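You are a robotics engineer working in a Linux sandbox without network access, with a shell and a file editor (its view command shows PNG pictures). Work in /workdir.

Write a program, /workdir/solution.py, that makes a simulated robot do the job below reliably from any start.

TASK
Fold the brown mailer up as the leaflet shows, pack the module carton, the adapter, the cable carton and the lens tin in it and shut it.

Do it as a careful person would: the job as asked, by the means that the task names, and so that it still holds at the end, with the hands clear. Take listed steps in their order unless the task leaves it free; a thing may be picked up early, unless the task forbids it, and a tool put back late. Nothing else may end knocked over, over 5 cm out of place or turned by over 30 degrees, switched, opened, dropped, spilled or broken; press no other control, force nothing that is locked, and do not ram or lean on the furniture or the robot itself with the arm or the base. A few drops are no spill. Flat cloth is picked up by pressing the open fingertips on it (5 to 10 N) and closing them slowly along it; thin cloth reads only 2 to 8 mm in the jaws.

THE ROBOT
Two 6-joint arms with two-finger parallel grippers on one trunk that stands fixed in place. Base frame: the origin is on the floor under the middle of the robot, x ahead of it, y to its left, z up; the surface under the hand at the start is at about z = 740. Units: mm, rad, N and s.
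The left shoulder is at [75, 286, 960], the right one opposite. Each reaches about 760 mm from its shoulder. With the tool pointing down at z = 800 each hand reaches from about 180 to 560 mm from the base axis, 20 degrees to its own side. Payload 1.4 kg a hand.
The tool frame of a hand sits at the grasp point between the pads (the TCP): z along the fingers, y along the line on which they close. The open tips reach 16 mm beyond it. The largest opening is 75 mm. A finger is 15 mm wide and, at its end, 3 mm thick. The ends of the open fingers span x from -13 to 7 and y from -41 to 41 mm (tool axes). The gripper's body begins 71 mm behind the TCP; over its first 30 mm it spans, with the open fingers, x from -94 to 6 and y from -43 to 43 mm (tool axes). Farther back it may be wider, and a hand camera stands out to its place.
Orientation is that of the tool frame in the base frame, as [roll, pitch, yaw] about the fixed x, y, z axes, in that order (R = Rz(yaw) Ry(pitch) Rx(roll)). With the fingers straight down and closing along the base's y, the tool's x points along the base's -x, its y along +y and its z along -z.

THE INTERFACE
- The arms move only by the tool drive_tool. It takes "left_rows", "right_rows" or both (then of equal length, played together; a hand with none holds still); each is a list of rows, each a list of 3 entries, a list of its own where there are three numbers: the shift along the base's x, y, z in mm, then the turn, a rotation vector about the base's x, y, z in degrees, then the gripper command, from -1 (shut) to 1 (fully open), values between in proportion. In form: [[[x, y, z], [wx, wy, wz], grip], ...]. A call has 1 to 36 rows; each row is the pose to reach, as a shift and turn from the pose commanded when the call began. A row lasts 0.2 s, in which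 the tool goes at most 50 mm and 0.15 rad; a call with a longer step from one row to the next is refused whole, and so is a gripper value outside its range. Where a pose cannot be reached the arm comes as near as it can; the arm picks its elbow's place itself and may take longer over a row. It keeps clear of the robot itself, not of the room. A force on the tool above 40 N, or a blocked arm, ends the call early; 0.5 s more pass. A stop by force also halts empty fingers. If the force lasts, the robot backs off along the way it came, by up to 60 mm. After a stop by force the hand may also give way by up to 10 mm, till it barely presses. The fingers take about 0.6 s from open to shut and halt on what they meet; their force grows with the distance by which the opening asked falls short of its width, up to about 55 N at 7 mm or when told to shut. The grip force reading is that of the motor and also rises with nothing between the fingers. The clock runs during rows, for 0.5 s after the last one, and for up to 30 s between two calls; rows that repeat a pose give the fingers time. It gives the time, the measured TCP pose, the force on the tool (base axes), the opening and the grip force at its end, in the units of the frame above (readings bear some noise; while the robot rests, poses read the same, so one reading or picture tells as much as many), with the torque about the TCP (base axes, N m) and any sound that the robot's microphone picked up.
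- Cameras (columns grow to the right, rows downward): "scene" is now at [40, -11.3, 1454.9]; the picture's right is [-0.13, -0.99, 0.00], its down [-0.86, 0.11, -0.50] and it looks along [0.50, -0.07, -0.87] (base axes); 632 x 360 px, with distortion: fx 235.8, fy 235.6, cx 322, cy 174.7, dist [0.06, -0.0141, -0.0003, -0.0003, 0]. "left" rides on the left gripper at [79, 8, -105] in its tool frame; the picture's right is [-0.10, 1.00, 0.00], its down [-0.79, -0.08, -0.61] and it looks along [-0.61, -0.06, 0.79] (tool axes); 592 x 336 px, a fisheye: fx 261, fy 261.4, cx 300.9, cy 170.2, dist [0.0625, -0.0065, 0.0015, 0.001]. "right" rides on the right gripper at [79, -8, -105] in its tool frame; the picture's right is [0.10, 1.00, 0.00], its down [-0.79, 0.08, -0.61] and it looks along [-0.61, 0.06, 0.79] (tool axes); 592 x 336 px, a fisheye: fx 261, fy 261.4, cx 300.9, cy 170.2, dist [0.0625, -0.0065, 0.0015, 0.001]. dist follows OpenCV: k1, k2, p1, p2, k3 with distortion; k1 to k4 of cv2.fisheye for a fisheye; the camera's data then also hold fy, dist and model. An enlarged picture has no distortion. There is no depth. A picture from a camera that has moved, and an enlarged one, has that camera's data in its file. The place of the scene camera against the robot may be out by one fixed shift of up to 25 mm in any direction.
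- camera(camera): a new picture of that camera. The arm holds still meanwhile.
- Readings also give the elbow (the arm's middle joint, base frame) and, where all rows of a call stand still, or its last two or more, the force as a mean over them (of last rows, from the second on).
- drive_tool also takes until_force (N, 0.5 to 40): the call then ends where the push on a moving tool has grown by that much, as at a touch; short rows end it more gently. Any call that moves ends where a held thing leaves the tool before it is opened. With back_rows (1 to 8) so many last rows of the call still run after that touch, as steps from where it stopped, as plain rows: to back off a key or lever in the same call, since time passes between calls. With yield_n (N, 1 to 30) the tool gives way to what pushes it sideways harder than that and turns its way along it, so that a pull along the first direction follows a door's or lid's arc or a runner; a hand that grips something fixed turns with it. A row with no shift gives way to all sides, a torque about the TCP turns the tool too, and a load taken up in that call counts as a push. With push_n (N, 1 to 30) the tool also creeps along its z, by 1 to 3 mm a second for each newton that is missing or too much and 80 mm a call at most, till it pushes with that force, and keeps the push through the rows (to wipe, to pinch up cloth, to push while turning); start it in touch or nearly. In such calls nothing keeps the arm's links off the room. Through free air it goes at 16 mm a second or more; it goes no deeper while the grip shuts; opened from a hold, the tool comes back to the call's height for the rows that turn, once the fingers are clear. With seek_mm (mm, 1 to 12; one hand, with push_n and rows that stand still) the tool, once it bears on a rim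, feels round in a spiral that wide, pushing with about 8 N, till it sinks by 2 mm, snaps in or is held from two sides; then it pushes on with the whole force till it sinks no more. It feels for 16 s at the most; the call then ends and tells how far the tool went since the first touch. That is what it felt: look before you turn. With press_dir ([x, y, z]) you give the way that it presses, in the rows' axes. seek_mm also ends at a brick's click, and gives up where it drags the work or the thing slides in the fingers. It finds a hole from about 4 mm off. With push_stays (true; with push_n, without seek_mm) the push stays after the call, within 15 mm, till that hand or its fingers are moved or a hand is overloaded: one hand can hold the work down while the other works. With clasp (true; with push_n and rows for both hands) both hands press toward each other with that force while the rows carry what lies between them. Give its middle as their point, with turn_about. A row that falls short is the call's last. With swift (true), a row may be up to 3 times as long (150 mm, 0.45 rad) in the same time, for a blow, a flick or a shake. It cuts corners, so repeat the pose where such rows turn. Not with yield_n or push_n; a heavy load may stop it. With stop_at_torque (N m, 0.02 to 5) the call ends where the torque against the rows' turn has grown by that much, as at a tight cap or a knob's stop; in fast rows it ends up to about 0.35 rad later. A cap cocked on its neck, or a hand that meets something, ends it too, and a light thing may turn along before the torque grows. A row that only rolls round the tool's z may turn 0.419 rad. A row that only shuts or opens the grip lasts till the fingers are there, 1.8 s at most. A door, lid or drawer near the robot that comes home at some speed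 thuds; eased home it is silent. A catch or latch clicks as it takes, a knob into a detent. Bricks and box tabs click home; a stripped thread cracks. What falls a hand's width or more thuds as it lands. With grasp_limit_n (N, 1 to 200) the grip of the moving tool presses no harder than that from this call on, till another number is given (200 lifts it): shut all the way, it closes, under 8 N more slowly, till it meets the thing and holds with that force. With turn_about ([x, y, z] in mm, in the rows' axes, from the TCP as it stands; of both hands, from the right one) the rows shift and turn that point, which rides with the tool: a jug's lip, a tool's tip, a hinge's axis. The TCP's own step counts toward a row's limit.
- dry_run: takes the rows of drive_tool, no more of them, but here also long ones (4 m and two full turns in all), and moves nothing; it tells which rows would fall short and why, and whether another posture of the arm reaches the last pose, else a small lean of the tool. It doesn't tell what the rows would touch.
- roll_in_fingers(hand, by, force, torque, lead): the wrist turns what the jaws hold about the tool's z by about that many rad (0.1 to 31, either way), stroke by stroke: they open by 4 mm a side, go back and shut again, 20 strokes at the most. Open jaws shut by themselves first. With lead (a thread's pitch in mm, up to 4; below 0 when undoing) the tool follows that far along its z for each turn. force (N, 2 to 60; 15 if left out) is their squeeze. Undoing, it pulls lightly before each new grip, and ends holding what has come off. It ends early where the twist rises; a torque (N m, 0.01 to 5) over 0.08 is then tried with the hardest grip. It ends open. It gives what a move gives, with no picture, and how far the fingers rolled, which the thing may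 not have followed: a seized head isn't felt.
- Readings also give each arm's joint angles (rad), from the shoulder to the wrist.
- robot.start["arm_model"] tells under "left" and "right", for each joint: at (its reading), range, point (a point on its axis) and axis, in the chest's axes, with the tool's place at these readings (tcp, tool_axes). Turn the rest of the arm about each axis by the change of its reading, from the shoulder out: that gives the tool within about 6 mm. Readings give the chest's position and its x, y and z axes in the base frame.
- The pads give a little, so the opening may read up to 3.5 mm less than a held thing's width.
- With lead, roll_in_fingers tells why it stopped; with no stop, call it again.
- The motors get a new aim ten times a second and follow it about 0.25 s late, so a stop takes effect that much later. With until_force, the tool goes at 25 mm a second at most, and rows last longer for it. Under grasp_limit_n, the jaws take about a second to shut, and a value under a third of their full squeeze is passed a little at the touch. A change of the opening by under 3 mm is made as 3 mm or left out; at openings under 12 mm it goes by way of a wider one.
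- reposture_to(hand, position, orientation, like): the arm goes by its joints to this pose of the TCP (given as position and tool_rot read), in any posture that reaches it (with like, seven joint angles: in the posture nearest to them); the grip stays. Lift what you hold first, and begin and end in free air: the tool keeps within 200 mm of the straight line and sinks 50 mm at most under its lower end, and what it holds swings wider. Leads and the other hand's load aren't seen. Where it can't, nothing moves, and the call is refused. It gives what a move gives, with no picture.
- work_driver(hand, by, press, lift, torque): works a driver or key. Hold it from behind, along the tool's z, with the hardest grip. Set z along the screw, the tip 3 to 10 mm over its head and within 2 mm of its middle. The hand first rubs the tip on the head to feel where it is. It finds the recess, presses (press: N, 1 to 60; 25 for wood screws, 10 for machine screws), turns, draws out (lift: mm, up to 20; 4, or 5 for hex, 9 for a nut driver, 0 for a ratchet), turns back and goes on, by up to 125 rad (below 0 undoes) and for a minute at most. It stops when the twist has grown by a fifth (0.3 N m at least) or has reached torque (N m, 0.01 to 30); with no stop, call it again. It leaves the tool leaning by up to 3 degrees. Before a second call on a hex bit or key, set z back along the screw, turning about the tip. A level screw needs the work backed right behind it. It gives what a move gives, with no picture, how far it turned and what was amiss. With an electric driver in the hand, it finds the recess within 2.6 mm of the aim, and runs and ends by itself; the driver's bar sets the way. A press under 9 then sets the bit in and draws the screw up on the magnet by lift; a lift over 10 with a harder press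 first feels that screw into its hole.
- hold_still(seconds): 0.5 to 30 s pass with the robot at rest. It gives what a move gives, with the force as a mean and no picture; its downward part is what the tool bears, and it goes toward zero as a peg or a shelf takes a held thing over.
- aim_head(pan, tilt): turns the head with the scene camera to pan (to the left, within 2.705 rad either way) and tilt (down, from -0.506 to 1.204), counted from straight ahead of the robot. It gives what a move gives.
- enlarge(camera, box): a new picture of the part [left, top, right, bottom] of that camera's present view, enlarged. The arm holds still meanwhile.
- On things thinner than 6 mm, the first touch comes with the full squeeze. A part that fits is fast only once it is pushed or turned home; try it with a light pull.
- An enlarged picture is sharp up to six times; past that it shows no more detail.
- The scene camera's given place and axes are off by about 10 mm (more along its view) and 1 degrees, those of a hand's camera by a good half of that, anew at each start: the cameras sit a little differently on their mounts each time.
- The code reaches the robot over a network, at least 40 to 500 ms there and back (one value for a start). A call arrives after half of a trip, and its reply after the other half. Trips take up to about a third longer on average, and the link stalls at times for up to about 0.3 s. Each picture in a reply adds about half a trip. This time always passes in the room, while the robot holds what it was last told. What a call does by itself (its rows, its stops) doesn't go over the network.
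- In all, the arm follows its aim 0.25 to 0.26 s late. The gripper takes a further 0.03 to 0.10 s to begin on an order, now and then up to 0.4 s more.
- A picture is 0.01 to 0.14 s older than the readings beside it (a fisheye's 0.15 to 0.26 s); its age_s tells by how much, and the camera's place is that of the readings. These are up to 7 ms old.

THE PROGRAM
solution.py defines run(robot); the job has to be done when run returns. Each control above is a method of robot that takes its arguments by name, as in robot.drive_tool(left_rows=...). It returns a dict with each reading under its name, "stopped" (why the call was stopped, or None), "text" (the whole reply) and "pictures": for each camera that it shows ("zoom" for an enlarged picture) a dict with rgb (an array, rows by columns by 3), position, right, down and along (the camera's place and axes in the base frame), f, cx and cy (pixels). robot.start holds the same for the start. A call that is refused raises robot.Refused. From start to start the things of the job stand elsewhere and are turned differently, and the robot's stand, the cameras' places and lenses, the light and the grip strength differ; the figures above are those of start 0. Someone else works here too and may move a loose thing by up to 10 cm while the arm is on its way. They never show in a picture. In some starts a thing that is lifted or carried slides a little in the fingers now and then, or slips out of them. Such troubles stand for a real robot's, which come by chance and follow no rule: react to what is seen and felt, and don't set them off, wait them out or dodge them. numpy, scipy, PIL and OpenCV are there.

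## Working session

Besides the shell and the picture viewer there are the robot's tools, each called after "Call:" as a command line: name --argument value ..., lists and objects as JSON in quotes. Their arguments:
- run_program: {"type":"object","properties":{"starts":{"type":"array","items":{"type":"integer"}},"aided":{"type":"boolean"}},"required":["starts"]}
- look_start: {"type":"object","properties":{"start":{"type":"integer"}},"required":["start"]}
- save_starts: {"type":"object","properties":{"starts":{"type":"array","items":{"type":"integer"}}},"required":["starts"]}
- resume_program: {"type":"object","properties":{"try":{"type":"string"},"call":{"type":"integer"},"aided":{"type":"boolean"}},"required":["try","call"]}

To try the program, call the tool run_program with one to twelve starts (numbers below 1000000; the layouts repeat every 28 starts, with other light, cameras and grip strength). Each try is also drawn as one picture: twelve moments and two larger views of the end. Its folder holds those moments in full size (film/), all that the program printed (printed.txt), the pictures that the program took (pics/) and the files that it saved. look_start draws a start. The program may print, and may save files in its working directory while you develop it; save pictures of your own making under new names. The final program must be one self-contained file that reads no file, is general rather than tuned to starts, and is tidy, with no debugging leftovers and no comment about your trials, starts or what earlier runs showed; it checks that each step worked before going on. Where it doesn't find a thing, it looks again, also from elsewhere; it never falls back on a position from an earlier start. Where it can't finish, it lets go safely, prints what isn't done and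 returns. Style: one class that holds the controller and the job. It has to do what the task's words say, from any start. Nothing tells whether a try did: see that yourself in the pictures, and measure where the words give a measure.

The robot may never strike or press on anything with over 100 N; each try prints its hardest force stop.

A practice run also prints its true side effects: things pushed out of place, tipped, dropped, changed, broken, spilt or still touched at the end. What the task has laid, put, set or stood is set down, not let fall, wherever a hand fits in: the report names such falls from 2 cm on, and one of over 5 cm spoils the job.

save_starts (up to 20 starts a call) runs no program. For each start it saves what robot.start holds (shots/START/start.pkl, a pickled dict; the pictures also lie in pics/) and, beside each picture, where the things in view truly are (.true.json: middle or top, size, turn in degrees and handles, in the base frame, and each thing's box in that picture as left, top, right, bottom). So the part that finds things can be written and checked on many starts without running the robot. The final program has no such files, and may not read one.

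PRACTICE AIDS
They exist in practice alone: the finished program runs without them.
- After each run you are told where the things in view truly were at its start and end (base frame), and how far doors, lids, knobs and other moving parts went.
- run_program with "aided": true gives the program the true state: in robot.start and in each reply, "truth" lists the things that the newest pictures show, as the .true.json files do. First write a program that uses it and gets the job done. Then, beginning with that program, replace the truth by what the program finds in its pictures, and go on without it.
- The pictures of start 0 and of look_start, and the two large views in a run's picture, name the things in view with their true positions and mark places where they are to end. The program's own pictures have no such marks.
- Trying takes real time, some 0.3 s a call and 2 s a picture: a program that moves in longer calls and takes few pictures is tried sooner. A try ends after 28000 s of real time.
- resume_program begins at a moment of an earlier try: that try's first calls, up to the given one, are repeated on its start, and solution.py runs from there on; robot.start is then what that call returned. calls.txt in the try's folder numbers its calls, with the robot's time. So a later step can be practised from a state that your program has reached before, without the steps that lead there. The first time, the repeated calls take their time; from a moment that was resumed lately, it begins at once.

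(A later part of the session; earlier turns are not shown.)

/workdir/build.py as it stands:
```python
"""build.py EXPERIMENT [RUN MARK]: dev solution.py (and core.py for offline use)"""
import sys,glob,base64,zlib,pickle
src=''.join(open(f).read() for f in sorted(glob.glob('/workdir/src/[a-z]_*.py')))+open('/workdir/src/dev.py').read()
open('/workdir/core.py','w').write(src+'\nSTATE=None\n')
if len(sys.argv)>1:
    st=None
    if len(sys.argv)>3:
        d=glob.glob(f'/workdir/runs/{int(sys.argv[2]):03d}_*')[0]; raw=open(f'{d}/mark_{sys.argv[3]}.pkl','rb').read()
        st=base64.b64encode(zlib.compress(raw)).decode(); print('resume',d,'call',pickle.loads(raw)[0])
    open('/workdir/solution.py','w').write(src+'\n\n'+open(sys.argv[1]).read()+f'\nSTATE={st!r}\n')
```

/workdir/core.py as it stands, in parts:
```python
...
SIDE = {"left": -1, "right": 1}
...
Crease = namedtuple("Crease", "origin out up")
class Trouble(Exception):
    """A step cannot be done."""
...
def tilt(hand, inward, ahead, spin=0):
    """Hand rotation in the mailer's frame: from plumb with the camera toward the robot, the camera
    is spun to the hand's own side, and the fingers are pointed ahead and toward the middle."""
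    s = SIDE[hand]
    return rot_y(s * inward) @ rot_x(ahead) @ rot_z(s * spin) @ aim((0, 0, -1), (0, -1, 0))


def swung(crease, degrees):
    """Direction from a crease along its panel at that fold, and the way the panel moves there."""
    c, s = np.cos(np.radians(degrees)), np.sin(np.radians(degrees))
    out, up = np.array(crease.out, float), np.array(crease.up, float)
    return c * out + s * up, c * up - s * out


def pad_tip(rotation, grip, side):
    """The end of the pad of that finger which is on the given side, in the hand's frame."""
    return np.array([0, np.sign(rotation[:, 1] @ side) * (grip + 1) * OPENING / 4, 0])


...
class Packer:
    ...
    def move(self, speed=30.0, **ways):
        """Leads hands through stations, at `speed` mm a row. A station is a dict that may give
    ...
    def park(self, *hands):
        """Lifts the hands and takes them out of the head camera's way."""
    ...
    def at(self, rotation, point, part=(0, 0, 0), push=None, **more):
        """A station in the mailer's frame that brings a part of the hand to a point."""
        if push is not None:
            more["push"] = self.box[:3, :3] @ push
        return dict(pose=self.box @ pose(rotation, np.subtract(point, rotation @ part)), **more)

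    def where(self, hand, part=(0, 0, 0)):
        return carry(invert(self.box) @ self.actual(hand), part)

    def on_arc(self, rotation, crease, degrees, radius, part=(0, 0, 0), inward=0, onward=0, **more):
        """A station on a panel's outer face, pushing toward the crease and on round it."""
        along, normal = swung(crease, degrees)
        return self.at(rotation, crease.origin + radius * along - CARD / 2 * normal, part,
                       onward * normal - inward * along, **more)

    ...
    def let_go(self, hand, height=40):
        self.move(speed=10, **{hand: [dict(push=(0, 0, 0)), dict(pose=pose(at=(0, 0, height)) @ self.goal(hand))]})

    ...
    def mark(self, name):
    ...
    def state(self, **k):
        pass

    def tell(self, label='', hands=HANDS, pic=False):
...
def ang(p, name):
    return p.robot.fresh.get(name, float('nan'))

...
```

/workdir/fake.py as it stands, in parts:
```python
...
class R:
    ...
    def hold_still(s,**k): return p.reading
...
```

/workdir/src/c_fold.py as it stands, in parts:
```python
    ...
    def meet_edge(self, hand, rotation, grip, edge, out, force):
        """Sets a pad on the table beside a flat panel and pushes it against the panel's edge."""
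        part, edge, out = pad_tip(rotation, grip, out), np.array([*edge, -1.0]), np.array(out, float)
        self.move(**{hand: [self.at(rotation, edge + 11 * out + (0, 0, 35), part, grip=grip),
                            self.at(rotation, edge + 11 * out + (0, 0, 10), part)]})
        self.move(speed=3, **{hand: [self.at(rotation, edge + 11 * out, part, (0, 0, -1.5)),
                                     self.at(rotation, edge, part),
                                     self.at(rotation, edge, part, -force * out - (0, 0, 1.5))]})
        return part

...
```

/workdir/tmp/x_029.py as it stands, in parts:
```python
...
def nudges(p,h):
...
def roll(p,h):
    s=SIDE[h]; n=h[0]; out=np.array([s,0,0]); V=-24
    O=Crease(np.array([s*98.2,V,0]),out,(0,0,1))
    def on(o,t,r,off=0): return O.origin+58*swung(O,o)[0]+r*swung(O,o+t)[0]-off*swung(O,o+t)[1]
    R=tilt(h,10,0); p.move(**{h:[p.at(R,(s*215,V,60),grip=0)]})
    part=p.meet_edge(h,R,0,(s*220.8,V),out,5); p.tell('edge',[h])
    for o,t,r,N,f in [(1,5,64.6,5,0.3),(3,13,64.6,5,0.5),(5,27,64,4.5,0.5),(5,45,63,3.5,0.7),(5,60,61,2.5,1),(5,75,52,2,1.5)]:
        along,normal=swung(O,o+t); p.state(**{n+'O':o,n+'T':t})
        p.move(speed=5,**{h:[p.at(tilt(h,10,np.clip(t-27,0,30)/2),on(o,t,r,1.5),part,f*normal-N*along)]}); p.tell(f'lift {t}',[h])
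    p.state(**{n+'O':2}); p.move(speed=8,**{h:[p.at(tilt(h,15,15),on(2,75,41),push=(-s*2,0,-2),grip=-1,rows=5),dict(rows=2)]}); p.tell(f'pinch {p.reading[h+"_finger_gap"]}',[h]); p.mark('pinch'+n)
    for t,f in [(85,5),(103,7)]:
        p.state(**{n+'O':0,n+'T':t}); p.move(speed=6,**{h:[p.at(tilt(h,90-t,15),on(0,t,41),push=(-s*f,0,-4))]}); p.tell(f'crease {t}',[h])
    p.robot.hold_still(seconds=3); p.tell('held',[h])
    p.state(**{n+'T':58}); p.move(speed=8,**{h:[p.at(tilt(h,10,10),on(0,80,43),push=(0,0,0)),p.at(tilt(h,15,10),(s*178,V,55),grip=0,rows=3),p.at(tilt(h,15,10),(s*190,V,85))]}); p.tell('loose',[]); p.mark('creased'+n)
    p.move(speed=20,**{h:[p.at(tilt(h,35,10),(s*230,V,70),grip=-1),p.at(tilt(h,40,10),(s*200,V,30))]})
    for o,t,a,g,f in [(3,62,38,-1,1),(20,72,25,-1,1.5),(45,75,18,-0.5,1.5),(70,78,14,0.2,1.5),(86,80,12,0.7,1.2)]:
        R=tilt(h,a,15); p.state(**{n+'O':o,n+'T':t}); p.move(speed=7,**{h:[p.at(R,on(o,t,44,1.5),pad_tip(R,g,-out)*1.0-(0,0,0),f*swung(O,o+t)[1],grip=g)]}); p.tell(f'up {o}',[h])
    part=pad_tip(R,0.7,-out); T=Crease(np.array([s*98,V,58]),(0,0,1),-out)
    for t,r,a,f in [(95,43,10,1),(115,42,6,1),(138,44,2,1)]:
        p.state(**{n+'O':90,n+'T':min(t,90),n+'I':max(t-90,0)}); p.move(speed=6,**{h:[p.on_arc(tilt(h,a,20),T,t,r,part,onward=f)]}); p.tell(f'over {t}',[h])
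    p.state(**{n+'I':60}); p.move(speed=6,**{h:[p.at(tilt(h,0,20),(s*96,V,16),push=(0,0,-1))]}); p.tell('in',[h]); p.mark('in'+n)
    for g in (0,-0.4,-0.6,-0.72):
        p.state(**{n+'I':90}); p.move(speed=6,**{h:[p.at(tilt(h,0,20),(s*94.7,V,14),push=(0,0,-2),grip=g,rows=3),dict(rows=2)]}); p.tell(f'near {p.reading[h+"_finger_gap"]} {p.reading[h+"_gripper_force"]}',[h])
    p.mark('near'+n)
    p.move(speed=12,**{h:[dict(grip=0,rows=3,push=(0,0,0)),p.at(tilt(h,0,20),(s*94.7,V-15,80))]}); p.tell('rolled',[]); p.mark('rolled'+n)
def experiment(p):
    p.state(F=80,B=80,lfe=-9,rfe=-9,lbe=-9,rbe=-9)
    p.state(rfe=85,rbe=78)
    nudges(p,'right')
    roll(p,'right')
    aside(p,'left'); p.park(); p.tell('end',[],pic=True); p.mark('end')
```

Call:
resume_program --try "runs/029_start4" --call 146 --aided true

```text
start 4: the program ran to its end; ended at 508 s after 87 calls; force stops 0; side effects: sample box is still touched; picture: runs/030_start4/film.png
truly, at the start (base frame, mm): brown mailer middle [469.0, -13.0, 741.0], turned -95.0 degrees; module carton middle [560.0, 412.0, 752.0], turned -91.0 degrees; brown mailer inside top [473.0, -14.0, 743.0], turned -95.0 degrees; adapter middle [460.0, 298.0, 749.0], turned -128.0 degrees; cable carton middle [516.0, -383.0, 748.0], turned 75.0 degrees; lens tin middle [606.0, -279.0, 750.0], turned -121.0 degrees; brown mailer left front ear middle [395.0, 113.0, 741.0], turned to -0.0 degrees (shut 90.0, open 0.0); brown mailer left inner wall middle [486.0, 177.0, 741.0], turned to 0.0 degrees (shut 90.0, open 0.0); brown mailer left wall top middle [483.0, 146.0, 741.0], turned to 0.0 degrees (shut 90.0, open 0.0); brown mailer left outer wall middle [480.0, 114.0, 741.0], turned to -0.0 degrees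 (shut 90.0, open 0.0); brown mailer front wall middle [384.0, -6.0, 741.0], turned to 0.0 degrees (shut 90.0, open 0.0); brown mailer left back ear middle [563.0, 98.0, 741.0], turned to 0.0 degrees (shut 90.0, open 0.0); brown mailer back wall middle [554.0, -21.0, 741.0], turned to -0.0 degrees (shut 90.0, open 0.0); brown mailer right front ear middle [374.0, -125.0, 741.0], turned to -0.0 degrees (shut 90.0, open 0.0); brown mailer left lid wing middle [648.0, 79.0, 741.0], turned to 0.0 degrees (shut 90.0, open 0.0); brown mailer right inner wall middle [451.0, -204.0, 741.0], turned to 0.0 degrees (shut 90.0, open 0.0)
truly, at the end (base frame, mm): brown mailer middle [419.0, -15.0, 741.0], turned -89.0 degrees; module carton middle [560.0, 412.0, 752.0], turned -91.0 degrees; brown mailer inside top [423.0, -15.0, 743.0], turned -89.0 degrees; adapter middle [460.0, 298.0, 749.0], turned -128.0 degrees; cable carton middle [516.0, -383.0, 748.0], turned 75.0 degrees; lens tin middle [606.0, -279.0, 750.0], turned -121.0 degrees; brown mailer front wall middle [360.0, -16.0, 770.0], turned to 85.5 degrees (shut 90.0, open 0.0); brown mailer right inner wall middle [423.0, -207.0, 742.0], turned to -0.1 degrees (shut 90.0, open 0.0); brown mailer back wall middle [478.0, -14.0, 771.0], turned to 84.9 degrees (shut 90.0, open 0.0); brown mailer right wall top middle [422.0, -175.0, 742.0], turned to -0.2 degrees (shut 90.0, open 0.0); brown mailer left outer wall middle [417.0, 112.0, 742.0], turned to 0.0 degrees (shut 90.0, open 0.0); brown mailer left front ear middle [354.0, 103.0, 769.0], turned to -8.8 degrees (shut 90.0, open 0.0); brown mailer right outer wall middle [421.0, -143.0, 742.0], turned to 0.2 degrees (shut 90.0, open 0.0); brown mailer left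 back ear middle [479.0, 106.0, 769.0], turned to -8.6 degrees (shut 90.0, open 0.0); brown mailer lid middle [481.0, -14.0, 854.0], turned to 5.0 degrees (shut 90.0, open 0.0); brown mailer right front ear middle [387.0, -113.0, 771.0], turned to 84.7 degrees (shut 90.0, open 0.0)
truly, parts that move: brown mailer left front ear turns from 90 (shut) to 0 (open) degrees: -0 at the start, -9 to -0 on the way, -8.8 at the end; brown mailer left inner wall turns from 90 (shut) to 0 (open) degrees: 0 at the start, 0 to 0 on the way, 0 at the end; brown mailer left wall top turns from 90 (shut) to 0 (open) degrees: 0 at the start, 0 to 0.5 on the way, 0.3 at the end; brown mailer left outer wall turns from 90 (shut) to 0 (open) degrees: -0 at the start, -0 to 0.1 on the way, 0 at the end; brown mailer front wall turns from 90 (shut) to 0 (open) degrees: 0 at the start, 0 to 91 on the way, 85.5 at the end; brown mailer left back ear turns from 90 (shut) to 0 (open) degrees: 0 at the start, -8.8 to 0 on the way, -8.6 at the end; brown mailer back wall turns from 90 (shut) to 0 (open) degrees: -0 at the start, -0 to 92.4 on the way, 84.9 at the end; brown mailer right front ear turns from 90 (shut) to 0 (open) degrees: -0 at the start, -0 to 90.5 on the way, 84.7 at the end
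10 0 5 -24 [27, 27, 27, 28, 28] [213.0, -24.0, 35.0]
   rest 0
0 0 5 -24 [0, 0] [191.0, -21.0, 33.0]
   rest 0
25 0 5 -24 [0, 0] [196.0, -25.0, 37.0]
   rest 0
45 -0.5 5 -24 [3, 3] [200.0, -32.0, 37.0]
   rest 3
10 0 3 -24 [26, 27, 27, 27, 28] [214.0, -24.0, 35.0]
   rest 0
25 0 3 -24 [0, 0] [202.0, -24.0, 36.0]
   rest 0
10 0 8 -24 [30, 30, 30, 30, 31] [212.0, -24.0, 33.0]
   rest 0
25 0 8 -24 [0, 0] [186.0, -25.0, 38.0]
   rest 0
10 0 5 0 [27, 27, 27, 27, 27] [210.0, 0.0, 34.0]
   rest 0
real time 123 cpu 1
```

```bash
cd /workdir && cat > x.py <<'EOF'
def experiment(p):
    p.state(F=85,B=85,lfe=-9,rfe=85,lbe=-9,rbe=78)
    h='right'; s=1; out=np.array([s,0,0]); V=-28
    O=Crease(np.array([s*98.2,V,0]),out,(0,0,1))
    def on(o,t,r,off=0): return O.origin+58*swung(O,o)[0]+r*swung(O,o+t)[0]-off*swung(O,o+t)[1]
    def tot(): return round(ang(p,'rO')+ang(p,'rT')+ang(p,'rI'))
    for a,b,g,N,D in [(4,0,1,5,3),(7,0,0.6,5,3),(14,0,0,5,3),(18,0,0,5,3),(25,0,0,5,4),(35,0,0,5,4),(8,4,0.6,5,3),(8,-4,0.6,5,3),(8,9,0.6,5,3),(8,18,0.6,5,3),(0,0,-1,5,3),(-8,0,-1,5,3),(10,0,-1,5,3)]:
        E=220.8+(3 if g==-1 else 0)
        R=tilt(h,a,b); part=pad_tip(R,g,out); edge=np.array([E,V,-1.])
        p.move(**{h:[p.at(R,edge+(11,0,12),part,grip=g,push=(0,0,0))]})
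        p.move(speed=4,**{h:[p.at(R,edge+11*out,part,(0,0,-D)),p.at(R,edge,part),p.at(R,edge,part,-N*out-(0,0,D))]})
        w0=p.where(h,part); way=[]
        for o,t in [(1,5),(3,13),(5,25)]:
            along,normal=swung(O,o+t); way.append(p.at(R,on(o,t,E-156.2,1.5),part,0.5*normal-N*along))
        p.move(speed=5,**{h:way})
        print(a,b,g,N,D,'tot',tot(),np.round(w0,1).tolist())
        p.move(speed=10,**{h:[p.at(R,(s*240,V,30),part,(0,0,0))]})
EOF
python3 build.py x.py 29 rolledr && python3 fake.py | tail -1
```

```text
resume /workdir/runs/029_start4 call 146
ok 52
```

Call:
resume_program --try "runs/029_start4" --call 146 --aided true

```text
start 4: the program ran to its end; ended at 413 s after 52 calls; force stops 0; side effects: sample box is still touched; picture: runs/031_start4/film.png
truly, at the start (base frame, mm): brown mailer middle [469.0, -13.0, 741.0], turned -95.0 degrees; module carton middle [560.0, 412.0, 752.0], turned -91.0 degrees; brown mailer inside top [473.0, -14.0, 743.0], turned -95.0 degrees; adapter middle [460.0, 298.0, 749.0], turned -128.0 degrees; cable carton middle [516.0, -383.0, 748.0], turned 75.0 degrees; lens tin middle [606.0, -279.0, 750.0], turned -121.0 degrees; brown mailer left front ear middle [395.0, 113.0, 741.0], turned to -0.0 degrees (shut 90.0, open 0.0); brown mailer left inner wall middle [486.0, 177.0, 741.0], turned to 0.0 degrees (shut 90.0, open 0.0); brown mailer left wall top middle [483.0, 146.0, 741.0], turned to 0.0 degrees (shut 90.0, open 0.0); brown mailer left outer wall middle [480.0, 114.0, 741.0], turned to -0.0 degrees (shut 90.0, open 0.0); brown mailer front wall middle [384.0, -6.0, 741.0], turned to 0.0 degrees (shut 90.0, open 0.0); brown mailer left back ear middle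 [563.0, 98.0, 741.0], turned to 0.0 degrees (shut 90.0, open 0.0); brown mailer back wall middle [554.0, -21.0, 741.0], turned to -0.0 degrees (shut 90.0, open 0.0); brown mailer right front ear middle [374.0, -125.0, 741.0], turned to -0.0 degrees (shut 90.0, open 0.0); brown mailer left lid wing middle [648.0, 79.0, 741.0], turned to 0.0 degrees (shut 90.0, open 0.0); brown mailer right inner wall middle [451.0, -204.0, 741.0], turned to 0.0 degrees (shut 90.0, open 0.0)
truly, at the end (base frame, mm): brown mailer middle [419.0, -16.0, 741.0], turned -89.0 degrees; module carton middle [560.0, 412.0, 752.0], turned -91.0 degrees; brown mailer inside top [423.0, -16.0, 743.0], turned -89.0 degrees; adapter middle [460.0, 298.0, 749.0], turned -128.0 degrees; cable carton middle [516.0, -383.0, 748.0], turned 75.0 degrees; lens tin middle [606.0, -279.0, 750.0], turned -121.0 degrees; brown mailer front wall middle [360.0, -17.0, 770.0], turned to 85.7 degrees (shut 90.0, open 0.0); brown mailer right inner wall middle [422.0, -207.0, 742.0], turned to -0.1 degrees (shut 90.0, open 0.0); brown mailer back wall middle [479.0, -15.0, 770.0], turned to 82.5 degrees (shut 90.0, open 0.0); brown mailer right wall top middle [422.0, -175.0, 742.0], turned to -0.2 degrees (shut 90.0, open 0.0); brown mailer left outer wall middle [416.0, 112.0, 742.0], turned to 0.1 degrees (shut 90.0, open 0.0); brown mailer left front ear middle [354.0, 103.0, 769.0], turned to -8.9 degrees (shut 90.0, open 0.0); brown mailer left back ear middle [480.0, 105.0, 768.0], turned to -8.7 degrees (shut 90.0, open 0.0); brown mailer right outer wall middle [421.0, -143.0, 742.0], turned to 0.6 degrees (shut 90.0, open 0.0); brown mailer lid middle [485.0, -14.0, 854.0], turned to 5.0 degrees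 (shut 90.0, open 0.0); brown mailer left wall top middle [416.0, 144.0, 742.0], turned to 0.4 degrees (shut 90.0, open 0.0)
truly, parts that move: brown mailer left front ear turns from 90 (shut) to 0 (open) degrees: -0 at the start, -9 to -0 on the way, -8.9 at the end; brown mailer left inner wall turns from 90 (shut) to 0 (open) degrees: 0 at the start, 0 to 0 on the way, 0 at the end; brown mailer left wall top turns from 90 (shut) to 0 (open) degrees: 0 at the start, 0 to 0.4 on the way, 0.4 at the end; brown mailer left outer wall turns from 90 (shut) to 0 (open) degrees: -0 at the start, -0 to 0.1 on the way, 0.1 at the end; brown mailer front wall turns from 90 (shut) to 0 (open) degrees: 0 at the start, 0 to 86.8 on the way, 85.7 at the end; brown mailer left back ear turns from 90 (shut) to 0 (open) degrees: 0 at the start, -8.8 to 0 on the way, -8.7 at the end; brown mailer back wall turns from 90 (shut) to 0 (open) degrees: -0 at the start, -0 to 85.1 on the way, 82.5 at the end; brown mailer right front ear turns from 90 (shut) to 0 (open) degrees: -0 at the start, -0 to 84.9 on the way, 67.9 at the end
4 0 1 5 3 tot 28 [221.1, -29.4, -2.0]
7 0 0.6 5 3 tot 28 [220.7, -28.5, -2.5]
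14 0 0 5 3 tot 29 [220.5, -29.0, -2.1]
18 0 0 5 3 tot 28 [220.7, -28.9, -1.9]
25 0 0 5 4 tot 0 [221.2, -30.8, -1.3]
35 0 0 5 4 tot 2 [221.3, -26.2, -1.0]
8 4 0.6 5 3 tot 27 [224.2, -30.7, -2.4]
8 -4 0.6 5 3 tot 28 [220.9, -28.1, -1.8]
8 9 0.6 5 3 tot 1 [224.2, -34.4, -2.1]
8 18 0.6 5 3 tot 27 [221.2, -31.9, -1.1]
0 0 -1 5 3 tot 28 [223.3, -29.4, -2.7]
-8 0 -1 5 3 tot 28 [223.6, -31.2, -2.5]
10 0 -1 5 3 tot 31 [222.9, -29.7, -2.7]
real time 78 cpu 1
```

```bash
cd /workdir && python3 - <<'EOF'
s=open('src/c_fold.py').read()
old=s[s.index("        self.move(speed=3, **{hand: [self.at(rotation, edge + 11 * out, part, (0, 0, -1.5)),"):s.index("        return part")]
new='''        self.move(speed=4, **{hand: [self.at(rotation, edge + 11 * out, part, (0, 0, -2.5)),
                                     self.at(rotation, edge, part, -2 * out - (0, 0, 2.5)),
                                     self.at(rotation, edge, part, -force * out - (0, 0, 1.5))]})
'''
s=s.replace(old,new); open('src/c_fold.py','w').write(s)
s=open('tmp/x_029.py').read()
s=s.replace("V=-24","V=-28").replace("out,5); p.tell('edge'","out,7); p.tell('edge'").replace("tilt(h,10,np.clip(t-27,0,30)/2)","R").replace("    nudges(p,'right')\n","").replace("F=80,B=80","F=85,B=85")
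s=s.replace("(1,5,64.6,5,0.3),(3,13,64.6,5,0.5),(5,27,64,4.5,0.5)","(1,5,64.6,6,0.3),(3,13,64.6,6,0.5),(5,27,64,5,0.5)")
s=s.replace("p.mark('pinch'+n)","p.mark('pinch'+n)\n    if p.reading[h+'_finger_gap']<1 and p.robot.truth: raise Trouble('missed')")
open('x.py','w').write(s)
EOF
python3 build.py x.py 29 rolledr && python3 fake.py | tail -1
```

```text
resume /workdir/runs/029_start4 call 146
ok 31
```

Call:
resume_program --try "runs/029_start4" --call 146 --aided true

```text
start 4: the program ran to its end; ended at 314 s after 10 calls; force stops 0; side effects: sample box is still touched; sample box right inner is still touched; picture: runs/032_start4/film.png
truly, at the start (base frame, mm): brown mailer middle [469.0, -13.0, 741.0], turned -95.0 degrees; module carton middle [560.0, 412.0, 752.0], turned -91.0 degrees; brown mailer inside top [473.0, -14.0, 743.0], turned -95.0 degrees; adapter middle [460.0, 298.0, 749.0], turned -128.0 degrees; cable carton middle [516.0, -383.0, 748.0], turned 75.0 degrees; lens tin middle [606.0, -279.0, 750.0], turned -121.0 degrees; brown mailer left front ear middle [395.0, 113.0, 741.0], turned to -0.0 degrees (shut 90.0, open 0.0); brown mailer left inner wall middle [486.0, 177.0, 741.0], turned to 0.0 degrees (shut 90.0, open 0.0); brown mailer left wall top middle [483.0, 146.0, 741.0], turned to 0.0 degrees (shut 90.0, open 0.0); brown mailer left outer wall middle [480.0, 114.0, 741.0], turned to -0.0 degrees (shut 90.0, open 0.0); brown mailer front wall middle [384.0, -6.0, 741.0], turned to 0.0 degrees (shut 90.0, open 0.0); brown mailer left back ear middle [563.0, 98.0, 741.0], turned to 0.0 degrees (shut 90.0, open 0.0); brown mailer back wall middle [554.0, -21.0, 741.0], turned to -0.0 degrees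 (shut 90.0, open 0.0); brown mailer right front ear middle [374.0, -125.0, 741.0], turned to -0.0 degrees (shut 90.0, open 0.0); brown mailer left lid wing middle [648.0, 79.0, 741.0], turned to 0.0 degrees (shut 90.0, open 0.0); brown mailer right inner wall middle [451.0, -204.0, 741.0], turned to 0.0 degrees (shut 90.0, open 0.0)
truly, at the end (base frame, mm): brown mailer middle [418.0, -16.0, 741.0], turned -89.0 degrees; module carton middle [560.0, 412.0, 752.0], turned -91.0 degrees; brown mailer inside top [422.0, -15.0, 743.0], turned -89.0 degrees; adapter middle [460.0, 298.0, 749.0], turned -128.0 degrees; cable carton middle [516.0, -383.0, 748.0], turned 75.0 degrees; lens tin middle [606.0, -279.0, 750.0], turned -121.0 degrees; brown mailer front wall middle [360.0, -17.0, 770.0], turned to 85.7 degrees (shut 90.0, open 0.0); brown mailer right inner wall middle [421.0, -160.0, 774.0], turned to 14.5 degrees (shut 90.0, open 0.0); brown mailer right front ear middle [386.0, -113.0, 771.0], turned to 84.9 degrees (shut 90.0, open 0.0); brown mailer back wall middle [478.0, -14.0, 771.0], turned to 84.4 degrees (shut 90.0, open 0.0); brown mailer right wall top middle [421.0, -171.0, 745.0], turned to 98.4 degrees (shut 90.0, open 0.0); brown mailer right outer wall middle [421.0, -143.0, 741.0], turned to -0.1 degrees (shut 90.0, open 0.0); brown mailer right back ear middle [455.0, -115.0, 771.0], turned to 78.2 degrees (shut 90.0, open 0.0); brown mailer left outer wall middle [416.0, 112.0, 742.0], turned to 0.1 degrees (shut 90.0, open 0.0); brown mailer left front ear middle [354.0, 103.0, 769.0], turned to -9.0 degrees (shut 90.0, open 0.0); brown mailer right lid wing middle [483.0, -123.0, 855.0], turned to 1.0 degrees (shut 90.0, open 0.0)
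truly, parts that move: brown mailer left front ear turns from 90 (shut) to 0 (open) degrees: -0 at the start, -9 to -0 on the way, -9 at the end; brown mailer left inner wall turns from 90 (shut) to 0 (open) degrees: 0 at the start, 0 to 0 on the way, 0 at the end; brown mailer left wall top turns from 90 (shut) to 0 (open) degrees: 0 at the start, 0 to 0 on the way, 0 at the end; brown mailer left outer wall turns from 90 (shut) to 0 (open) degrees: -0 at the start, -0 to 0.1 on the way, 0.1 at the end; brown mailer front wall turns from 90 (shut) to 0 (open) degrees: 0 at the start, 0 to 85.7 on the way, 85.7 at the end; brown mailer left back ear turns from 90 (shut) to 0 (open) degrees: 0 at the start, -8.8 to 0 on the way, -8.8 at the end; brown mailer back wall turns from 90 (shut) to 0 (open) degrees: -0 at the start, -0 to 85.1 on the way, 84.4 at the end; brown mailer right front ear turns from 90 (shut) to 0 (open) degrees: -0 at the start, -0 to 84.9 on the way, 84.9 at the end
[149] edge:  | r at[201,-28,2] err[-1,0,-1] F[8,-1,2]
[150] lift 5: rI=1 rO=3 rT=2 | r at[201,-28,11] err[-1,0,1] F[6,0,-2]
[151] lift 13: rI=6 rT=6 | r at[199,-29,23] err[-1,0,0] F[7,1,0]
[152] lift 27: rI=11 rO=8 rT=11 | r at[194,-29,40] err[2,-1,-1] F[5,-2,1]
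[153] lift 45: rI=14 rO=12 rT=16 | r at[186,-29,56] err[7,-1,0] F[5,-7,0]
[154] lift 60: rO=5 rT=40 | r at[171,-29,61] err[7,-1,-2] F[3,-1,0]
[155] lift 75: rO=-0 rT=60 | r at[157,-29,63] err[9,-1,4] F[5,-1,5]
[156] pinch 0.0: rT=98 | r at[137,-29,60] err[-29,-1,18] F[-3,-1,7]
MARK pinchr call 156 clock 313.6
Traceback (most recent call last):
  File "solution.py", line 676, in run
  File "solution.py", line 746, in experiment
  File "solution.py", line 727, in roll
<run_path>.Trouble: missed
real time 9 cpu 1
```

```bash
cd /workdir && cat runs/032_start4/printed.txt | cut -c1-200 | head -14
```

```text
[149] edge:  | r at[201,-28,2] err[-1,0,-1] F[8,-1,2]
[150] lift 5: rI=1 rO=3 rT=2 | r at[201,-28,11] err[-1,0,1] F[6,0,-2]
[151] lift 13: rI=6 rT=6 | r at[199,-29,23] err[-1,0,0] F[7,1,0]
[152] lift 27: rI=11 rO=8 rT=11 | r at[194,-29,40] err[2,-1,-1] F[5,-2,1]
[153] lift 45: rI=14 rO=12 rT=16 | r at[186,-29,56] err[7,-1,0] F[5,-7,0]
[154] lift 60: rO=5 rT=40 | r at[171,-29,61] err[7,-1,-2] F[3,-1,0]
[155] lift 75: rO=-0 rT=60 | r at[157,-29,63] err[9,-1,4] F[5,-1,5]
[156] pinch 0.0: rT=98 | r at[137,-29,60] err[-29,-1,18] F[-3,-1,7]
MARK pinchr call 156 clock 313.6
Traceback (most recent call last):
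  File "solution.py", line 676, in run
  File "solution.py", line 746, in experiment
  File "solution.py", line 727, in roll
<run_path>.Trouble: missed
```

```bash
cd /workdir && cat > x.py <<'EOF'
def aside(p,h):
    s=SIDE[h]; p.let_go(h,75); p.move(**{h:[p.at(tilt(h,30,15),(s*190,-20,110))]})
def edge_fold(p,h,R,crease,radius,degrees,N,f,back):
    out=np.array(crease.out,float); edge=crease.origin+(radius+3)*out-(0,0,1)
    p.move(**{h:[p.at(R,edge+11*out+(0,0,45),grip=-1),p.at(R,edge+11*out+(0,0,10))]})
    p.move(speed=4,**{h:[p.at(R,edge+11*out,push=(0,0,-2.5)),p.at(R,edge,push=-2*out-(0,0,2.5)),p.at(R,edge,push=-(N+1.5)*out-(0,0,1.5))]}); p.tell('edge',[h])
    def st(a,share=1):
        along,normal=swung(crease,a)
        return p.at(R,crease.origin+radius*along+3*np.cos(np.radians(min(a,90)))*out,push=share*(f*min(1,0.15+a/45)*normal-N*along))
    for part in np.array_split(np.linspace(0,degrees,11)[1:],4):
        p.move(speed=7,**{h:[st(a) for a in part]}); p.tell(f'arc {part[-1]:.0f}',[h])
    p.robot.hold_still(seconds=3)
    p.move(speed=10,**{h:[st(a,k) for a,k in zip(np.linspace(degrees,back,4)[1:],(0.8,0.6,0.3))]}); p.tell('back',[h])
    p.move(speed=12,**{h:[p.at(R,crease.origin+(radius+25)*swung(crease,back)[0],push=(0,0,0))]}); p.tell('off',[])
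def roll(p,h):
    s=SIDE[h]; n=h[0]; out=np.array([s,0,0]); V=-28
    O=Crease(np.array([s*98.2,V,0]),out,(0,0,1))
    def on(o,t,r,off=0): return O.origin+58*swung(O,o)[0]+r*swung(O,o+t)[0]-off*swung(O,o+t)[1]
    edge_fold(p,h,tilt(h,3,0),Crease(np.array([s*156.2,V,0]),out,(0,0,1)),64.5,125,5,1.8,70); p.mark('creased'+n)
    p.state(**{n+'T':60})
    p.move(speed=20,**{h:[p.at(tilt(h,35,10),(s*230,V,70),grip=-1),p.at(tilt(h,40,10),(s*200,V,30))]})
    for o,t,a,g,f in [(3,65,38,-1,1),(20,75,25,-1,1.5),(45,78,18,-0.5,1.5),(70,80,14,0.2,1.5),(84,82,12,0.7,1.2)]:
        R=tilt(h,a,15); p.state(**{n+'O':o,n+'T':t}); p.move(speed=7,**{h:[p.at(R,on(o,t,44,1.5),pad_tip(R,g,-out),f*swung(O,o+t)[1],grip=g)]}); p.tell(f'up {o}',[h])
    part=pad_tip(R,0.7,-out); T=Crease(np.array([s*99,V,58]),(0,0,1),-out); p.mark('up'+n)
    for t,r,a,f in [(95,43,10,1),(115,42,6,1),(138,44,2,1)]:
        p.state(**{n+'O':90,n+'T':min(t,90),n+'I':max(t-90,0)}); p.move(speed=6,**{h:[p.on_arc(tilt(h,a,20),T,t,r,part,onward=f)]}); p.tell(f'over {t}',[h])
    p.state(**{n+'I':60}); p.move(speed=6,**{h:[p.at(tilt(h,0,20),(s*97,V,16),push=(0,0,-1))]}); p.tell('in',[h]); p.mark('in'+n)
    for g in (0,-0.4,-0.6,-0.72):
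        p.state(**{n+'I':90}); p.move(speed=6,**{h:[p.at(tilt(h,0,20),(s*94.7,V,14),push=(0,0,-2),grip=g,rows=3),dict(rows=2)]}); p.tell(f'near {p.reading[h+"_finger_gap"]} {p.reading[h+"_gripper_force"]}',[h])
    p.mark('near'+n)
    p.move(speed=12,**{h:[dict(grip=0,rows=3,push=(0,0,0)),p.at(tilt(h,0,20),(s*94.7,V-15,80))]}); p.tell('rolled',[]); p.mark('rolled'+n)
def experiment(p):
    p.state(F=85,B=85,lfe=-9,rfe=85,lbe=-9,rbe=78)
    roll(p,'right')
    aside(p,'left'); p.park(); p.tell('end',[],pic=True); p.mark('end')
EOF
python3 build.py x.py 29 rolledr && python3 fake.py | tail -3
```

```text
resume /workdir/runs/029_start4 call 146
ok 26
```

Call:
resume_program --try "runs/029_start4" --call 146 --aided true

```text
start 4: the program ran to its end; ended at 352 s after 28 calls; force stops 0; side effects: none; picture: runs/033_start4/film.png
truly, at the start (base frame, mm): brown mailer middle [469.0, -13.0, 741.0], turned -95.0 degrees; module carton middle [560.0, 412.0, 752.0], turned -91.0 degrees; brown mailer inside top [473.0, -14.0, 743.0], turned -95.0 degrees; adapter middle [460.0, 298.0, 749.0], turned -128.0 degrees; cable carton middle [516.0, -383.0, 748.0], turned 75.0 degrees; lens tin middle [606.0, -279.0, 750.0], turned -121.0 degrees; brown mailer left front ear middle [395.0, 113.0, 741.0], turned to -0.0 degrees (shut 90.0, open 0.0); brown mailer left inner wall middle [486.0, 177.0, 741.0], turned to 0.0 degrees (shut 90.0, open 0.0); brown mailer left wall top middle [483.0, 146.0, 741.0], turned to 0.0 degrees (shut 90.0, open 0.0); brown mailer left outer wall middle [480.0, 114.0, 741.0], turned to -0.0 degrees (shut 90.0, open 0.0); brown mailer front wall middle [384.0, -6.0, 741.0], turned to 0.0 degrees (shut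 90.0, open 0.0); brown mailer left back ear middle [563.0, 98.0, 741.0], turned to 0.0 degrees (shut 90.0, open 0.0); brown mailer back wall middle [554.0, -21.0, 741.0], turned to -0.0 degrees (shut 90.0, open 0.0); brown mailer right front ear middle [374.0, -125.0, 741.0], turned to -0.0 degrees (shut 90.0, open 0.0); brown mailer left lid wing middle [648.0, 79.0, 741.0], turned to 0.0 degrees (shut 90.0, open 0.0); brown mailer right inner wall middle [451.0, -204.0, 741.0], turned to 0.0 degrees (shut 90.0, open 0.0)
truly, at the end (base frame, mm): brown mailer middle [418.0, -16.0, 741.0], turned -89.0 degrees; module carton middle [560.0, 412.0, 752.0], turned -91.0 degrees; brown mailer inside top [422.0, -16.0, 743.0], turned -89.0 degrees; adapter middle [460.0, 298.0, 749.0], turned -128.0 degrees; cable carton middle [516.0, -383.0, 748.0], turned 75.0 degrees; lens tin middle [606.0, -279.0, 750.0], turned -121.0 degrees; power lead middle [455.0, 507.0, 742.0]; brown mailer right inner wall middle [422.0, -187.0, 774.0], turned to 1.9 degrees (shut 90.0, open 0.0); brown mailer left inner wall middle [415.0, 176.0, 742.0], turned to 0.1 degrees (shut 90.0, open 0.0); brown mailer right wall top middle [421.0, -174.0, 745.0], turned to 63.3 degrees (shut 90.0, open 0.0); power lead middle [455.0, 602.0, 742.0]; brown mailer left front ear middle [354.0, 103.0, 769.0], turned to -8.9 degrees (shut 90.0, open 0.0); brown mailer right front ear middle [386.0, -114.0, 771.0], turned to 84.8 degrees (shut 90.0, open 0.0); brown mailer right lid wing middle [484.0, -123.0, 855.0], turned to 0.8 degrees (shut 90.0, open 0.0); brown mailer left wall top middle [415.0, 144.0, 742.0], turned to 0.4 degrees (shut 90.0, open 0.0); brown mailer right outer wall middle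 [421.0, -143.0, 742.0], turned to 0.5 degrees (shut 90.0, open 0.0)
truly, parts that move: brown mailer left front ear turns from 90 (shut) to 0 (open) degrees: -0 at the start, -9 to -0 on the way, -8.9 at the end; brown mailer left inner wall turns from 90 (shut) to 0 (open) degrees: 0 at the start, 0 to 0.1 on the way, 0.1 at the end; brown mailer left wall top turns from 90 (shut) to 0 (open) degrees: 0 at the start, 0 to 0.4 on the way, 0.4 at the end; brown mailer left outer wall turns from 90 (shut) to 0 (open) degrees: -0 at the start, -0 to 0.1 on the way, 0.1 at the end; brown mailer front wall turns from 90 (shut) to 0 (open) degrees: 0 at the start, 0 to 85.7 on the way, 85.7 at the end; brown mailer left back ear turns from 90 (shut) to 0 (open) degrees: 0 at the start, -8.8 to 0 on the way, -8.7 at the end; brown mailer back wall turns from 90 (shut) to 0 (open) degrees: -0 at the start, -0 to 85.1 on the way, 83.8 at the end; brown mailer right front ear turns from 90 (shut) to 0 (open) degrees: -0 at the start, -0 to 84.9 on the way, 84.8 at the end
[148] edge:  | r at[222,-28,-2] err[-1,0,-1] F[8,5,0]
[149] arc 38: rI=15 rO=5 rT=17 | r at[211,-29,40] err[1,-1,1] F[7,0,1]
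[150] arc 75: rI=13 rO=0 rT=71 | r at[168,-28,60] err[-6,0,-2] F[5,-7,1]
[151] arc 100: rI=10 rO=2 rT=92 | r at[147,-30,54] err[2,-2,-9] F[4,-3,1]
[152] arc 125: rO=1 rT=113 | r at[133,-30,43] err[14,-2,-10] F[2,-2,2]
[154] back: rI=4 rO=2 rT=73 | r at[176,-30,59] err[-4,-2,-1] F[-1,0,0]
[155] off: B=84 F=86 lbe=-9 lfe=-9 rI=2 rO=1 rT=63 rfe=85
MARK creasedr call 155 clock 318.4
[157] up 3: rO=2 rT=71 | r at[172,-29,45] err[-2,-1,1] F[1,1,-1]
[158] up 20: rI=5 rO=6 rT=91 | r at[147,-28,66] err[-3,0,2] F[1,1,-1]
[159] up 45: rI=2 rO=0 rT=63 | r at[120,-29,78] err[-5,-1,2] F[1,-1,0]
[160] up 70:  | r at[100,-31,70] err[-3,-3,-2] F[1,-3,0]
[161] up 84:  | r at[93,-31,60] err[0,-3,-3] F[2,1,0]
MARK upr call 161 clock 329.0
[162] over 95:  | r at[90,-32,48] err[2,-4,-2] F[-1,2,-1]
[163] over 115:  | r at[97,-32,35] err[5,-4,-3] F[4,-5,1]
[164] over 138:  | r at[106,-32,22] err[5,-4,-3] F[2,-3,1]
[165] in:  | r at[99,-33,14] err[2,-5,-2] F[1,-2,0]
MARK inr call 165 clock 334.1
[166] near 37.9 0.1:  | r at[97,-32,10] err[3,-4,-4] F[1,0,0]
[167] near 23.0 0.0:  | r at[97,-30,10] err[2,-2,-4] F[1,0,1]
[168] near 14.8 0.0:  | r at[95,-29,10] err[1,-1,-4] F[0,0,0]
[169] near 10.6 0.0:  | r at[95,-30,10] err[0,-2,-4] F[0,0,1]
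MARK nearr call 169 clock 341.8
[170] rolled: B=84 F=86 lbe=-9 lfe=-9 rI=2 rbe=78 rfe=85
MARK rolledr call 170 clock 344.3
[174] end: lfe=-9 rI=2 rT=63 rfe=85
MARK end call 174 clock 351.9
real time 31 cpu 1
```

```bash
cd /workdir && cat runs/033_start4/printed.txt | cut -c1-200 | head -8
```

```text
[148] edge:  | r at[222,-28,-2] err[-1,0,-1] F[8,5,0]
[149] arc 38: rI=15 rO=5 rT=17 | r at[211,-29,40] err[1,-1,1] F[7,0,1]
[150] arc 75: rI=13 rO=0 rT=71 | r at[168,-28,60] err[-6,0,-2] F[5,-7,1]
[151] arc 100: rI=10 rO=2 rT=92 | r at[147,-30,54] err[2,-2,-9] F[4,-3,1]
[152] arc 125: rO=1 rT=113 | r at[133,-30,43] err[14,-2,-10] F[2,-2,2]
[154] back: rI=4 rO=2 rT=73 | r at[176,-30,59] err[-4,-2,-1] F[-1,0,0]
[155] off: B=84 F=86 lbe=-9 lfe=-9 rI=2 rO=1 rT=63 rfe=85
MARK creasedr call 155 clock 318.4
```

```bash
cd /workdir && python3 - <<'EOF'
s=open('x.py').read()
a=s.index("    edge_fold(p,h,tilt(h,3,0)"); b=s.index("    for t,r,a,f in [(95,43")
s=s[:a]+'''    edge_fold(p,h,tilt(h,3,6),O,122,88,3.5,0.9,52); p.mark('creased'+n)
    p.state(**{n+'O':48})
    p.move(speed=20,**{h:[p.at(tilt(h,35,10),(s*225,V,100),grip=-1),p.at(tilt(h,45,10),(s*190,V,65))]})
    for o,t,a,g,f in [(55,3,42,-1,0.3),(72,6,30,-0.5,0.7),(88,12,18,0.2,1),(90,35,14,0.7,1.5),(90,65,12,0.7,1.7)]:
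        R=tilt(h,a,15); p.state(**{n+'O':o,n+'T':t}); p.move(speed=7,**{h:[p.at(R,on(o,t,43,1.5),pad_tip(R,g,-out),f*swung(O,o+t)[1],grip=g)]}); p.tell(f'up {o} {t}',[h])
    part=pad_tip(R,0.7,-out); T=Crease(np.array([s*99,V,58]),(0,0,1),-out); p.mark('up'+n)
'''+s[b:].replace("[(95,43,10,1),(115,42,6,1),(138,44,2,1)]","[(93,43,10,1.7),(115,42,6,1.7),(138,44,2,1.5)]")
s=s.replace("V=-28","V=-30")
open('x.py','w').write(s)
EOF
python3 build.py x.py 29 rolledr && python3 fake.py v | cut -c1-200 | sed 's/l:floor=-1.4(z0) table=1.4//' | sed -n '2,22p;$p'
```

```text
resume /workdir/runs/029_start4 call 146
1 r10 [0.2 0.6 2.  0.5 1.5 0.1]    r:rI=2.0(z-3) table=-0.3  hands 191 cmd 221 body 91
2 r10 [0.2 0.5 1.9 0.7 1.5 0.1]    r: hands 185 cmd 214 body 91
3 r9 [0.3 0.4 1.8 0.8 1.5 0.2]    r: hands 165 cmd 184 body 91
4 r6 [0.4 0.5 1.7 0.9 1.6 0.3]    r: hands 142 cmd 156 body 91
5 r6 [0.5 0.5 1.6 1.  1.6 0.4]    r: hands 105 cmd 126 body 91
6 r9 [0.3 0.4 1.8 0.8 1.5 0.2]    r: hands 166 cmd 193 body 91
7 r3 [0.2 0.4 1.8 0.9 1.5 0.2]    r: hands 186 cmd 213 body 91
8 r9 [-0.1  0.5  2.   0.5  0.8 -0. ]    r: hands 195 cmd 234 body 91
9 r6 [0.  0.4 2.2 0.3 0.9 0.2]    r:rI=-1.5(z-14)  hands 159 cmd 204 body 91
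10 r4 [0.2 0.3 2.1 0.4 1.1 0.3]    r:rI=-1.5(z-5)  hands 131 cmd 177 body 91
11 r3 [0.3 0.3 2.  0.5 1.4 0.4]    r:rI=-1.5(z-2)  hands 99 cmd 145 body 91
12 r2 [0.4 0.4 2.  0.5 1.4 0.4]    r:rI=-1.5(z-2)  hands 79 cmd 121 body 91
13 r4 [0.4 0.4 2.  0.5 1.5 0.4]    r:rI=-1.5(z0)  hands 64 cmd 106 body 91
14 r4 [0.5 0.4 2.1 0.3 1.6 0.5]    r:rI=-1.5(z-1)  hands 58 cmd 107 body 91
15 r3 [0.5 0.5 2.  0.3 1.6 0.5]    r:rI=-1.5(z0)  hands 55 cmd 110 body 91
16 r3 [0.5 0.5 2.  0.3 1.7 0.4]    r:rI=-1.5(z-1)  hands 57 cmd 112 body 91
17 r3 [0.5 0.6 2.  0.3 1.7 0.5]    r:rI=-0.5(z0)  hands 50 cmd 99 body 91
18 r5 [0.6 0.6 2.  0.3 1.7 0.5]    r: hands 59 cmd 108 body 91
19 r5 [0.6 0.6 2.  0.3 1.7 0.5]    r: hands 59 cmd 108 body 91
20 r5 [0.6 0.6 2.  0.3 1.7 0.5]    r:rfe=1.7(z-23)  hands 59 cmd 108 body 91
21 r5 [0.6 0.6 2.  0.3 1.7 0.5]    r:rfe=-0.6(z-23) rO=0.3(z0) rT=1.8(z-34) rI=0.4(z-48)  hands 59 cmd 108 body 91
ok 26
```

Call:
resume_program --try "runs/029_start4" --call 146 --aided true

```text
start 4: the program ran to its end; ended at 352 s after 28 calls; force stops 0; side effects: none; picture: runs/034_start4/film.png
truly, at the start (base frame, mm): brown mailer middle [469.0, -13.0, 741.0], turned -95.0 degrees; module carton middle [560.0, 412.0, 752.0], turned -91.0 degrees; brown mailer inside top [473.0, -14.0, 743.0], turned -95.0 degrees; adapter middle [460.0, 298.0, 749.0], turned -128.0 degrees; cable carton middle [516.0, -383.0, 748.0], turned 75.0 degrees; lens tin middle [606.0, -279.0, 750.0], turned -121.0 degrees; brown mailer left front ear middle [395.0, 113.0, 741.0], turned to -0.0 degrees (shut 90.0, open 0.0); brown mailer left inner wall middle [486.0, 177.0, 741.0], turned to 0.0 degrees (shut 90.0, open 0.0); brown mailer left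 wall top middle [483.0, 146.0, 741.0], turned to 0.0 degrees (shut 90.0, open 0.0); brown mailer left outer wall middle [480.0, 114.0, 741.0], turned to -0.0 degrees (shut 90.0, open 0.0); brown mailer front wall middle [384.0, -6.0, 741.0], turned to 0.0 degrees (shut 90.0, open 0.0); brown mailer left back ear middle [563.0, 98.0, 741.0], turned to 0.0 degrees (shut 90.0, open 0.0); brown mailer back wall middle [554.0, -21.0, 741.0], turned to -0.0 degrees (shut 90.0, open 0.0); brown mailer right front ear middle [374.0, -125.0, 741.0], turned to -0.0 degrees (shut 90.0, open 0.0); brown mailer left lid wing middle [648.0, 79.0, 741.0], turned to 0.0 degrees (shut 90.0, open 0.0); brown mailer right inner wall middle [451.0, -204.0, 741.0], turned to 0.0 degrees (shut 90.0, open 0.0)
truly, at the end (base frame, mm): brown mailer middle [418.0, -16.0, 741.0], turned -89.0 degrees; module carton middle [560.0, 412.0, 752.0], turned -91.0 degrees; brown mailer inside top [422.0, -16.0, 743.0], turned -89.0 degrees; adapter middle [460.0, 298.0, 749.0], turned -128.0 degrees; cable carton middle [516.0, -383.0, 748.0], turned 75.0 degrees; lens tin middle [606.0, -279.0, 750.0], turned -121.0 degrees; power lead middle [455.0, 507.0, 742.0]; brown mailer right inner wall middle [422.0, -207.0, 742.0], turned to 0.3 degrees (shut 90.0, open 0.0); brown mailer left inner wall middle [415.0, 176.0, 742.0], turned to 0.1 degrees (shut 90.0, open 0.0); brown mailer right wall top middle [421.0, -176.0, 742.0], turned to 0.3 degrees (shut 90.0, open 0.0); power lead middle [455.0, 602.0, 742.0]; brown mailer left front ear middle [353.0, 102.0, 769.0], turned to -8.9 degrees (shut 90.0, open 0.0); brown mailer right front ear middle [385.0, -114.0, 772.0], turned to 84.8 degrees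 (shut 90.0, open 0.0); brown mailer right lid wing middle [481.0, -123.0, 855.0], turned to 1.1 degrees (shut 90.0, open 0.0); brown mailer left wall top middle [415.0, 144.0, 742.0], turned to 0.4 degrees (shut 90.0, open 0.0); brown mailer right outer wall middle [421.0, -143.0, 742.0], turned to 0.1 degrees (shut 90.0, open 0.0)
truly, parts that move: brown mailer left front ear turns from 90 (shut) to 0 (open) degrees: -0 at the start, -9 to -0 on the way, -8.9 at the end; brown mailer left inner wall turns from 90 (shut) to 0 (open) degrees: 0 at the start, 0 to 0.1 on the way, 0.1 at the end; brown mailer left wall top turns from 90 (shut) to 0 (open) degrees: 0 at the start, 0 to 0.4 on the way, 0.4 at the end; brown mailer left outer wall turns from 90 (shut) to 0 (open) degrees: -0 at the start, -0 to 0.1 on the way, 0.1 at the end; brown mailer front wall turns from 90 (shut) to 0 (open) degrees: 0 at the start, 0 to 85.7 on the way, 83.8 at the end; brown mailer left back ear turns from 90 (shut) to 0 (open) degrees: 0 at the start, -8.8 to 0 on the way, -8.7 at the end; brown mailer back wall turns from 90 (shut) to 0 (open) degrees: -0 at the start, -0 to 85.1 on the way, 85.1 at the end; brown mailer right front ear turns from 90 (shut) to 0 (open) degrees: -0 at the start, -0 to 84.9 on the way, 84.8 at the end
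[148] edge:  | r at[223,-32,-2] err[0,-2,-1] F[5,1,1]
[149] arc 26:  | r at[196,-28,55] err[-14,2,1] F[1,1,-1]
[150] arc 53:  | r at[159,-29,95] err[-14,1,-2] F[2,-1,-1]
[151] arc 70:  | r at[130,-30,109] err[-10,0,-6] F[3,-6,-1]
[152] arc 88:  | r at[99,-31,115] err[-4,-1,-7] F[2,-4,0]
[154] back:  | r at[170,-33,96] err[-5,-3,0] F[-1,2,0]
[155] off: B=85 F=86 L=5 lbe=-9 lfe=-9 rbe=78 rfe=85
MARK creasedr call 155 clock 318.0
[157] up 55 3:  | r at[156,-30,83] err[1,0,-1] F[1,3,-1]
[158] up 72 6:  | r at[132,-31,95] err[-3,-1,2] F[1,-1,-2]
[159] up 88 12:  | r at[112,-30,94] err[-4,0,0] F[-1,3,0]
[160] up 90 35:  | r at[100,-32,85] err[-6,-2,-1] F[3,-4,0]
[161] up 90 65:  | r at[90,-32,67] err[-1,-2,-4] F[1,-3,0]
MARK upr call 161 clock 328.1
[162] over 93:  | r at[91,-36,45] err[4,-6,-7] F[0,-1,1]
[163] over 115:  | r at[100,-35,34] err[7,-5,-4] F[3,-5,1]
[164] over 138:  | r at[109,-36,22] err[8,-6,-3] F[1,0,1]
[165] in:  | r at[100,-34,15] err[3,-4,-1] F[2,-1,1]
MARK inr call 165 clock 333.6
[166] near 37.0 0.1:  | r at[97,-34,11] err[2,-4,-3] F[1,-1,1]
[167] near 22.1 0.0: F=84 | r at[96,-34,10] err[1,-4,-4] F[2,-1,1]
[168] near 15.1 0.0:  | r at[96,-34,10] err[1,-4,-4] F[1,0,0]
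[169] near 11.1 0.1:  | r at[96,-34,10] err[1,-4,-4] F[0,1,0]
MARK nearr call 169 clock 341.1
[170] rolled: B=85 F=84 L=5 lbe=-9 lfe=-9 rbe=78 rfe=85
MARK rolledr call 170 clock 343.6
[174] end: lfe=-9 rfe=85
MARK end call 174 clock 351.1
real time 31 cpu 1
```

```bash
cd /workdir && cat runs/034_start4/printed.txt | cut -c1-200 | head -10
```

```text
[148] edge:  | r at[223,-32,-2] err[0,-2,-1] F[5,1,1]
[149] arc 26:  | r at[196,-28,55] err[-14,2,1] F[1,1,-1]
[150] arc 53:  | r at[159,-29,95] err[-14,1,-2] F[2,-1,-1]
[151] arc 70:  | r at[130,-30,109] err[-10,0,-6] F[3,-6,-1]
[152] arc 88:  | r at[99,-31,115] err[-4,-1,-7] F[2,-4,0]
[154] back:  | r at[170,-33,96] err[-5,-3,0] F[-1,2,0]
[155] off: B=85 F=86 L=5 lbe=-9 lfe=-9 rbe=78 rfe=85
MARK creasedr call 155 clock 318.0
[157] up 55 3:  | r at[156,-30,83] err[1,0,-1] F[1,3,-1]
[158] up 72 6:  | r at[132,-31,95] err[-3,-1,2] F[1,-1,-2]
```

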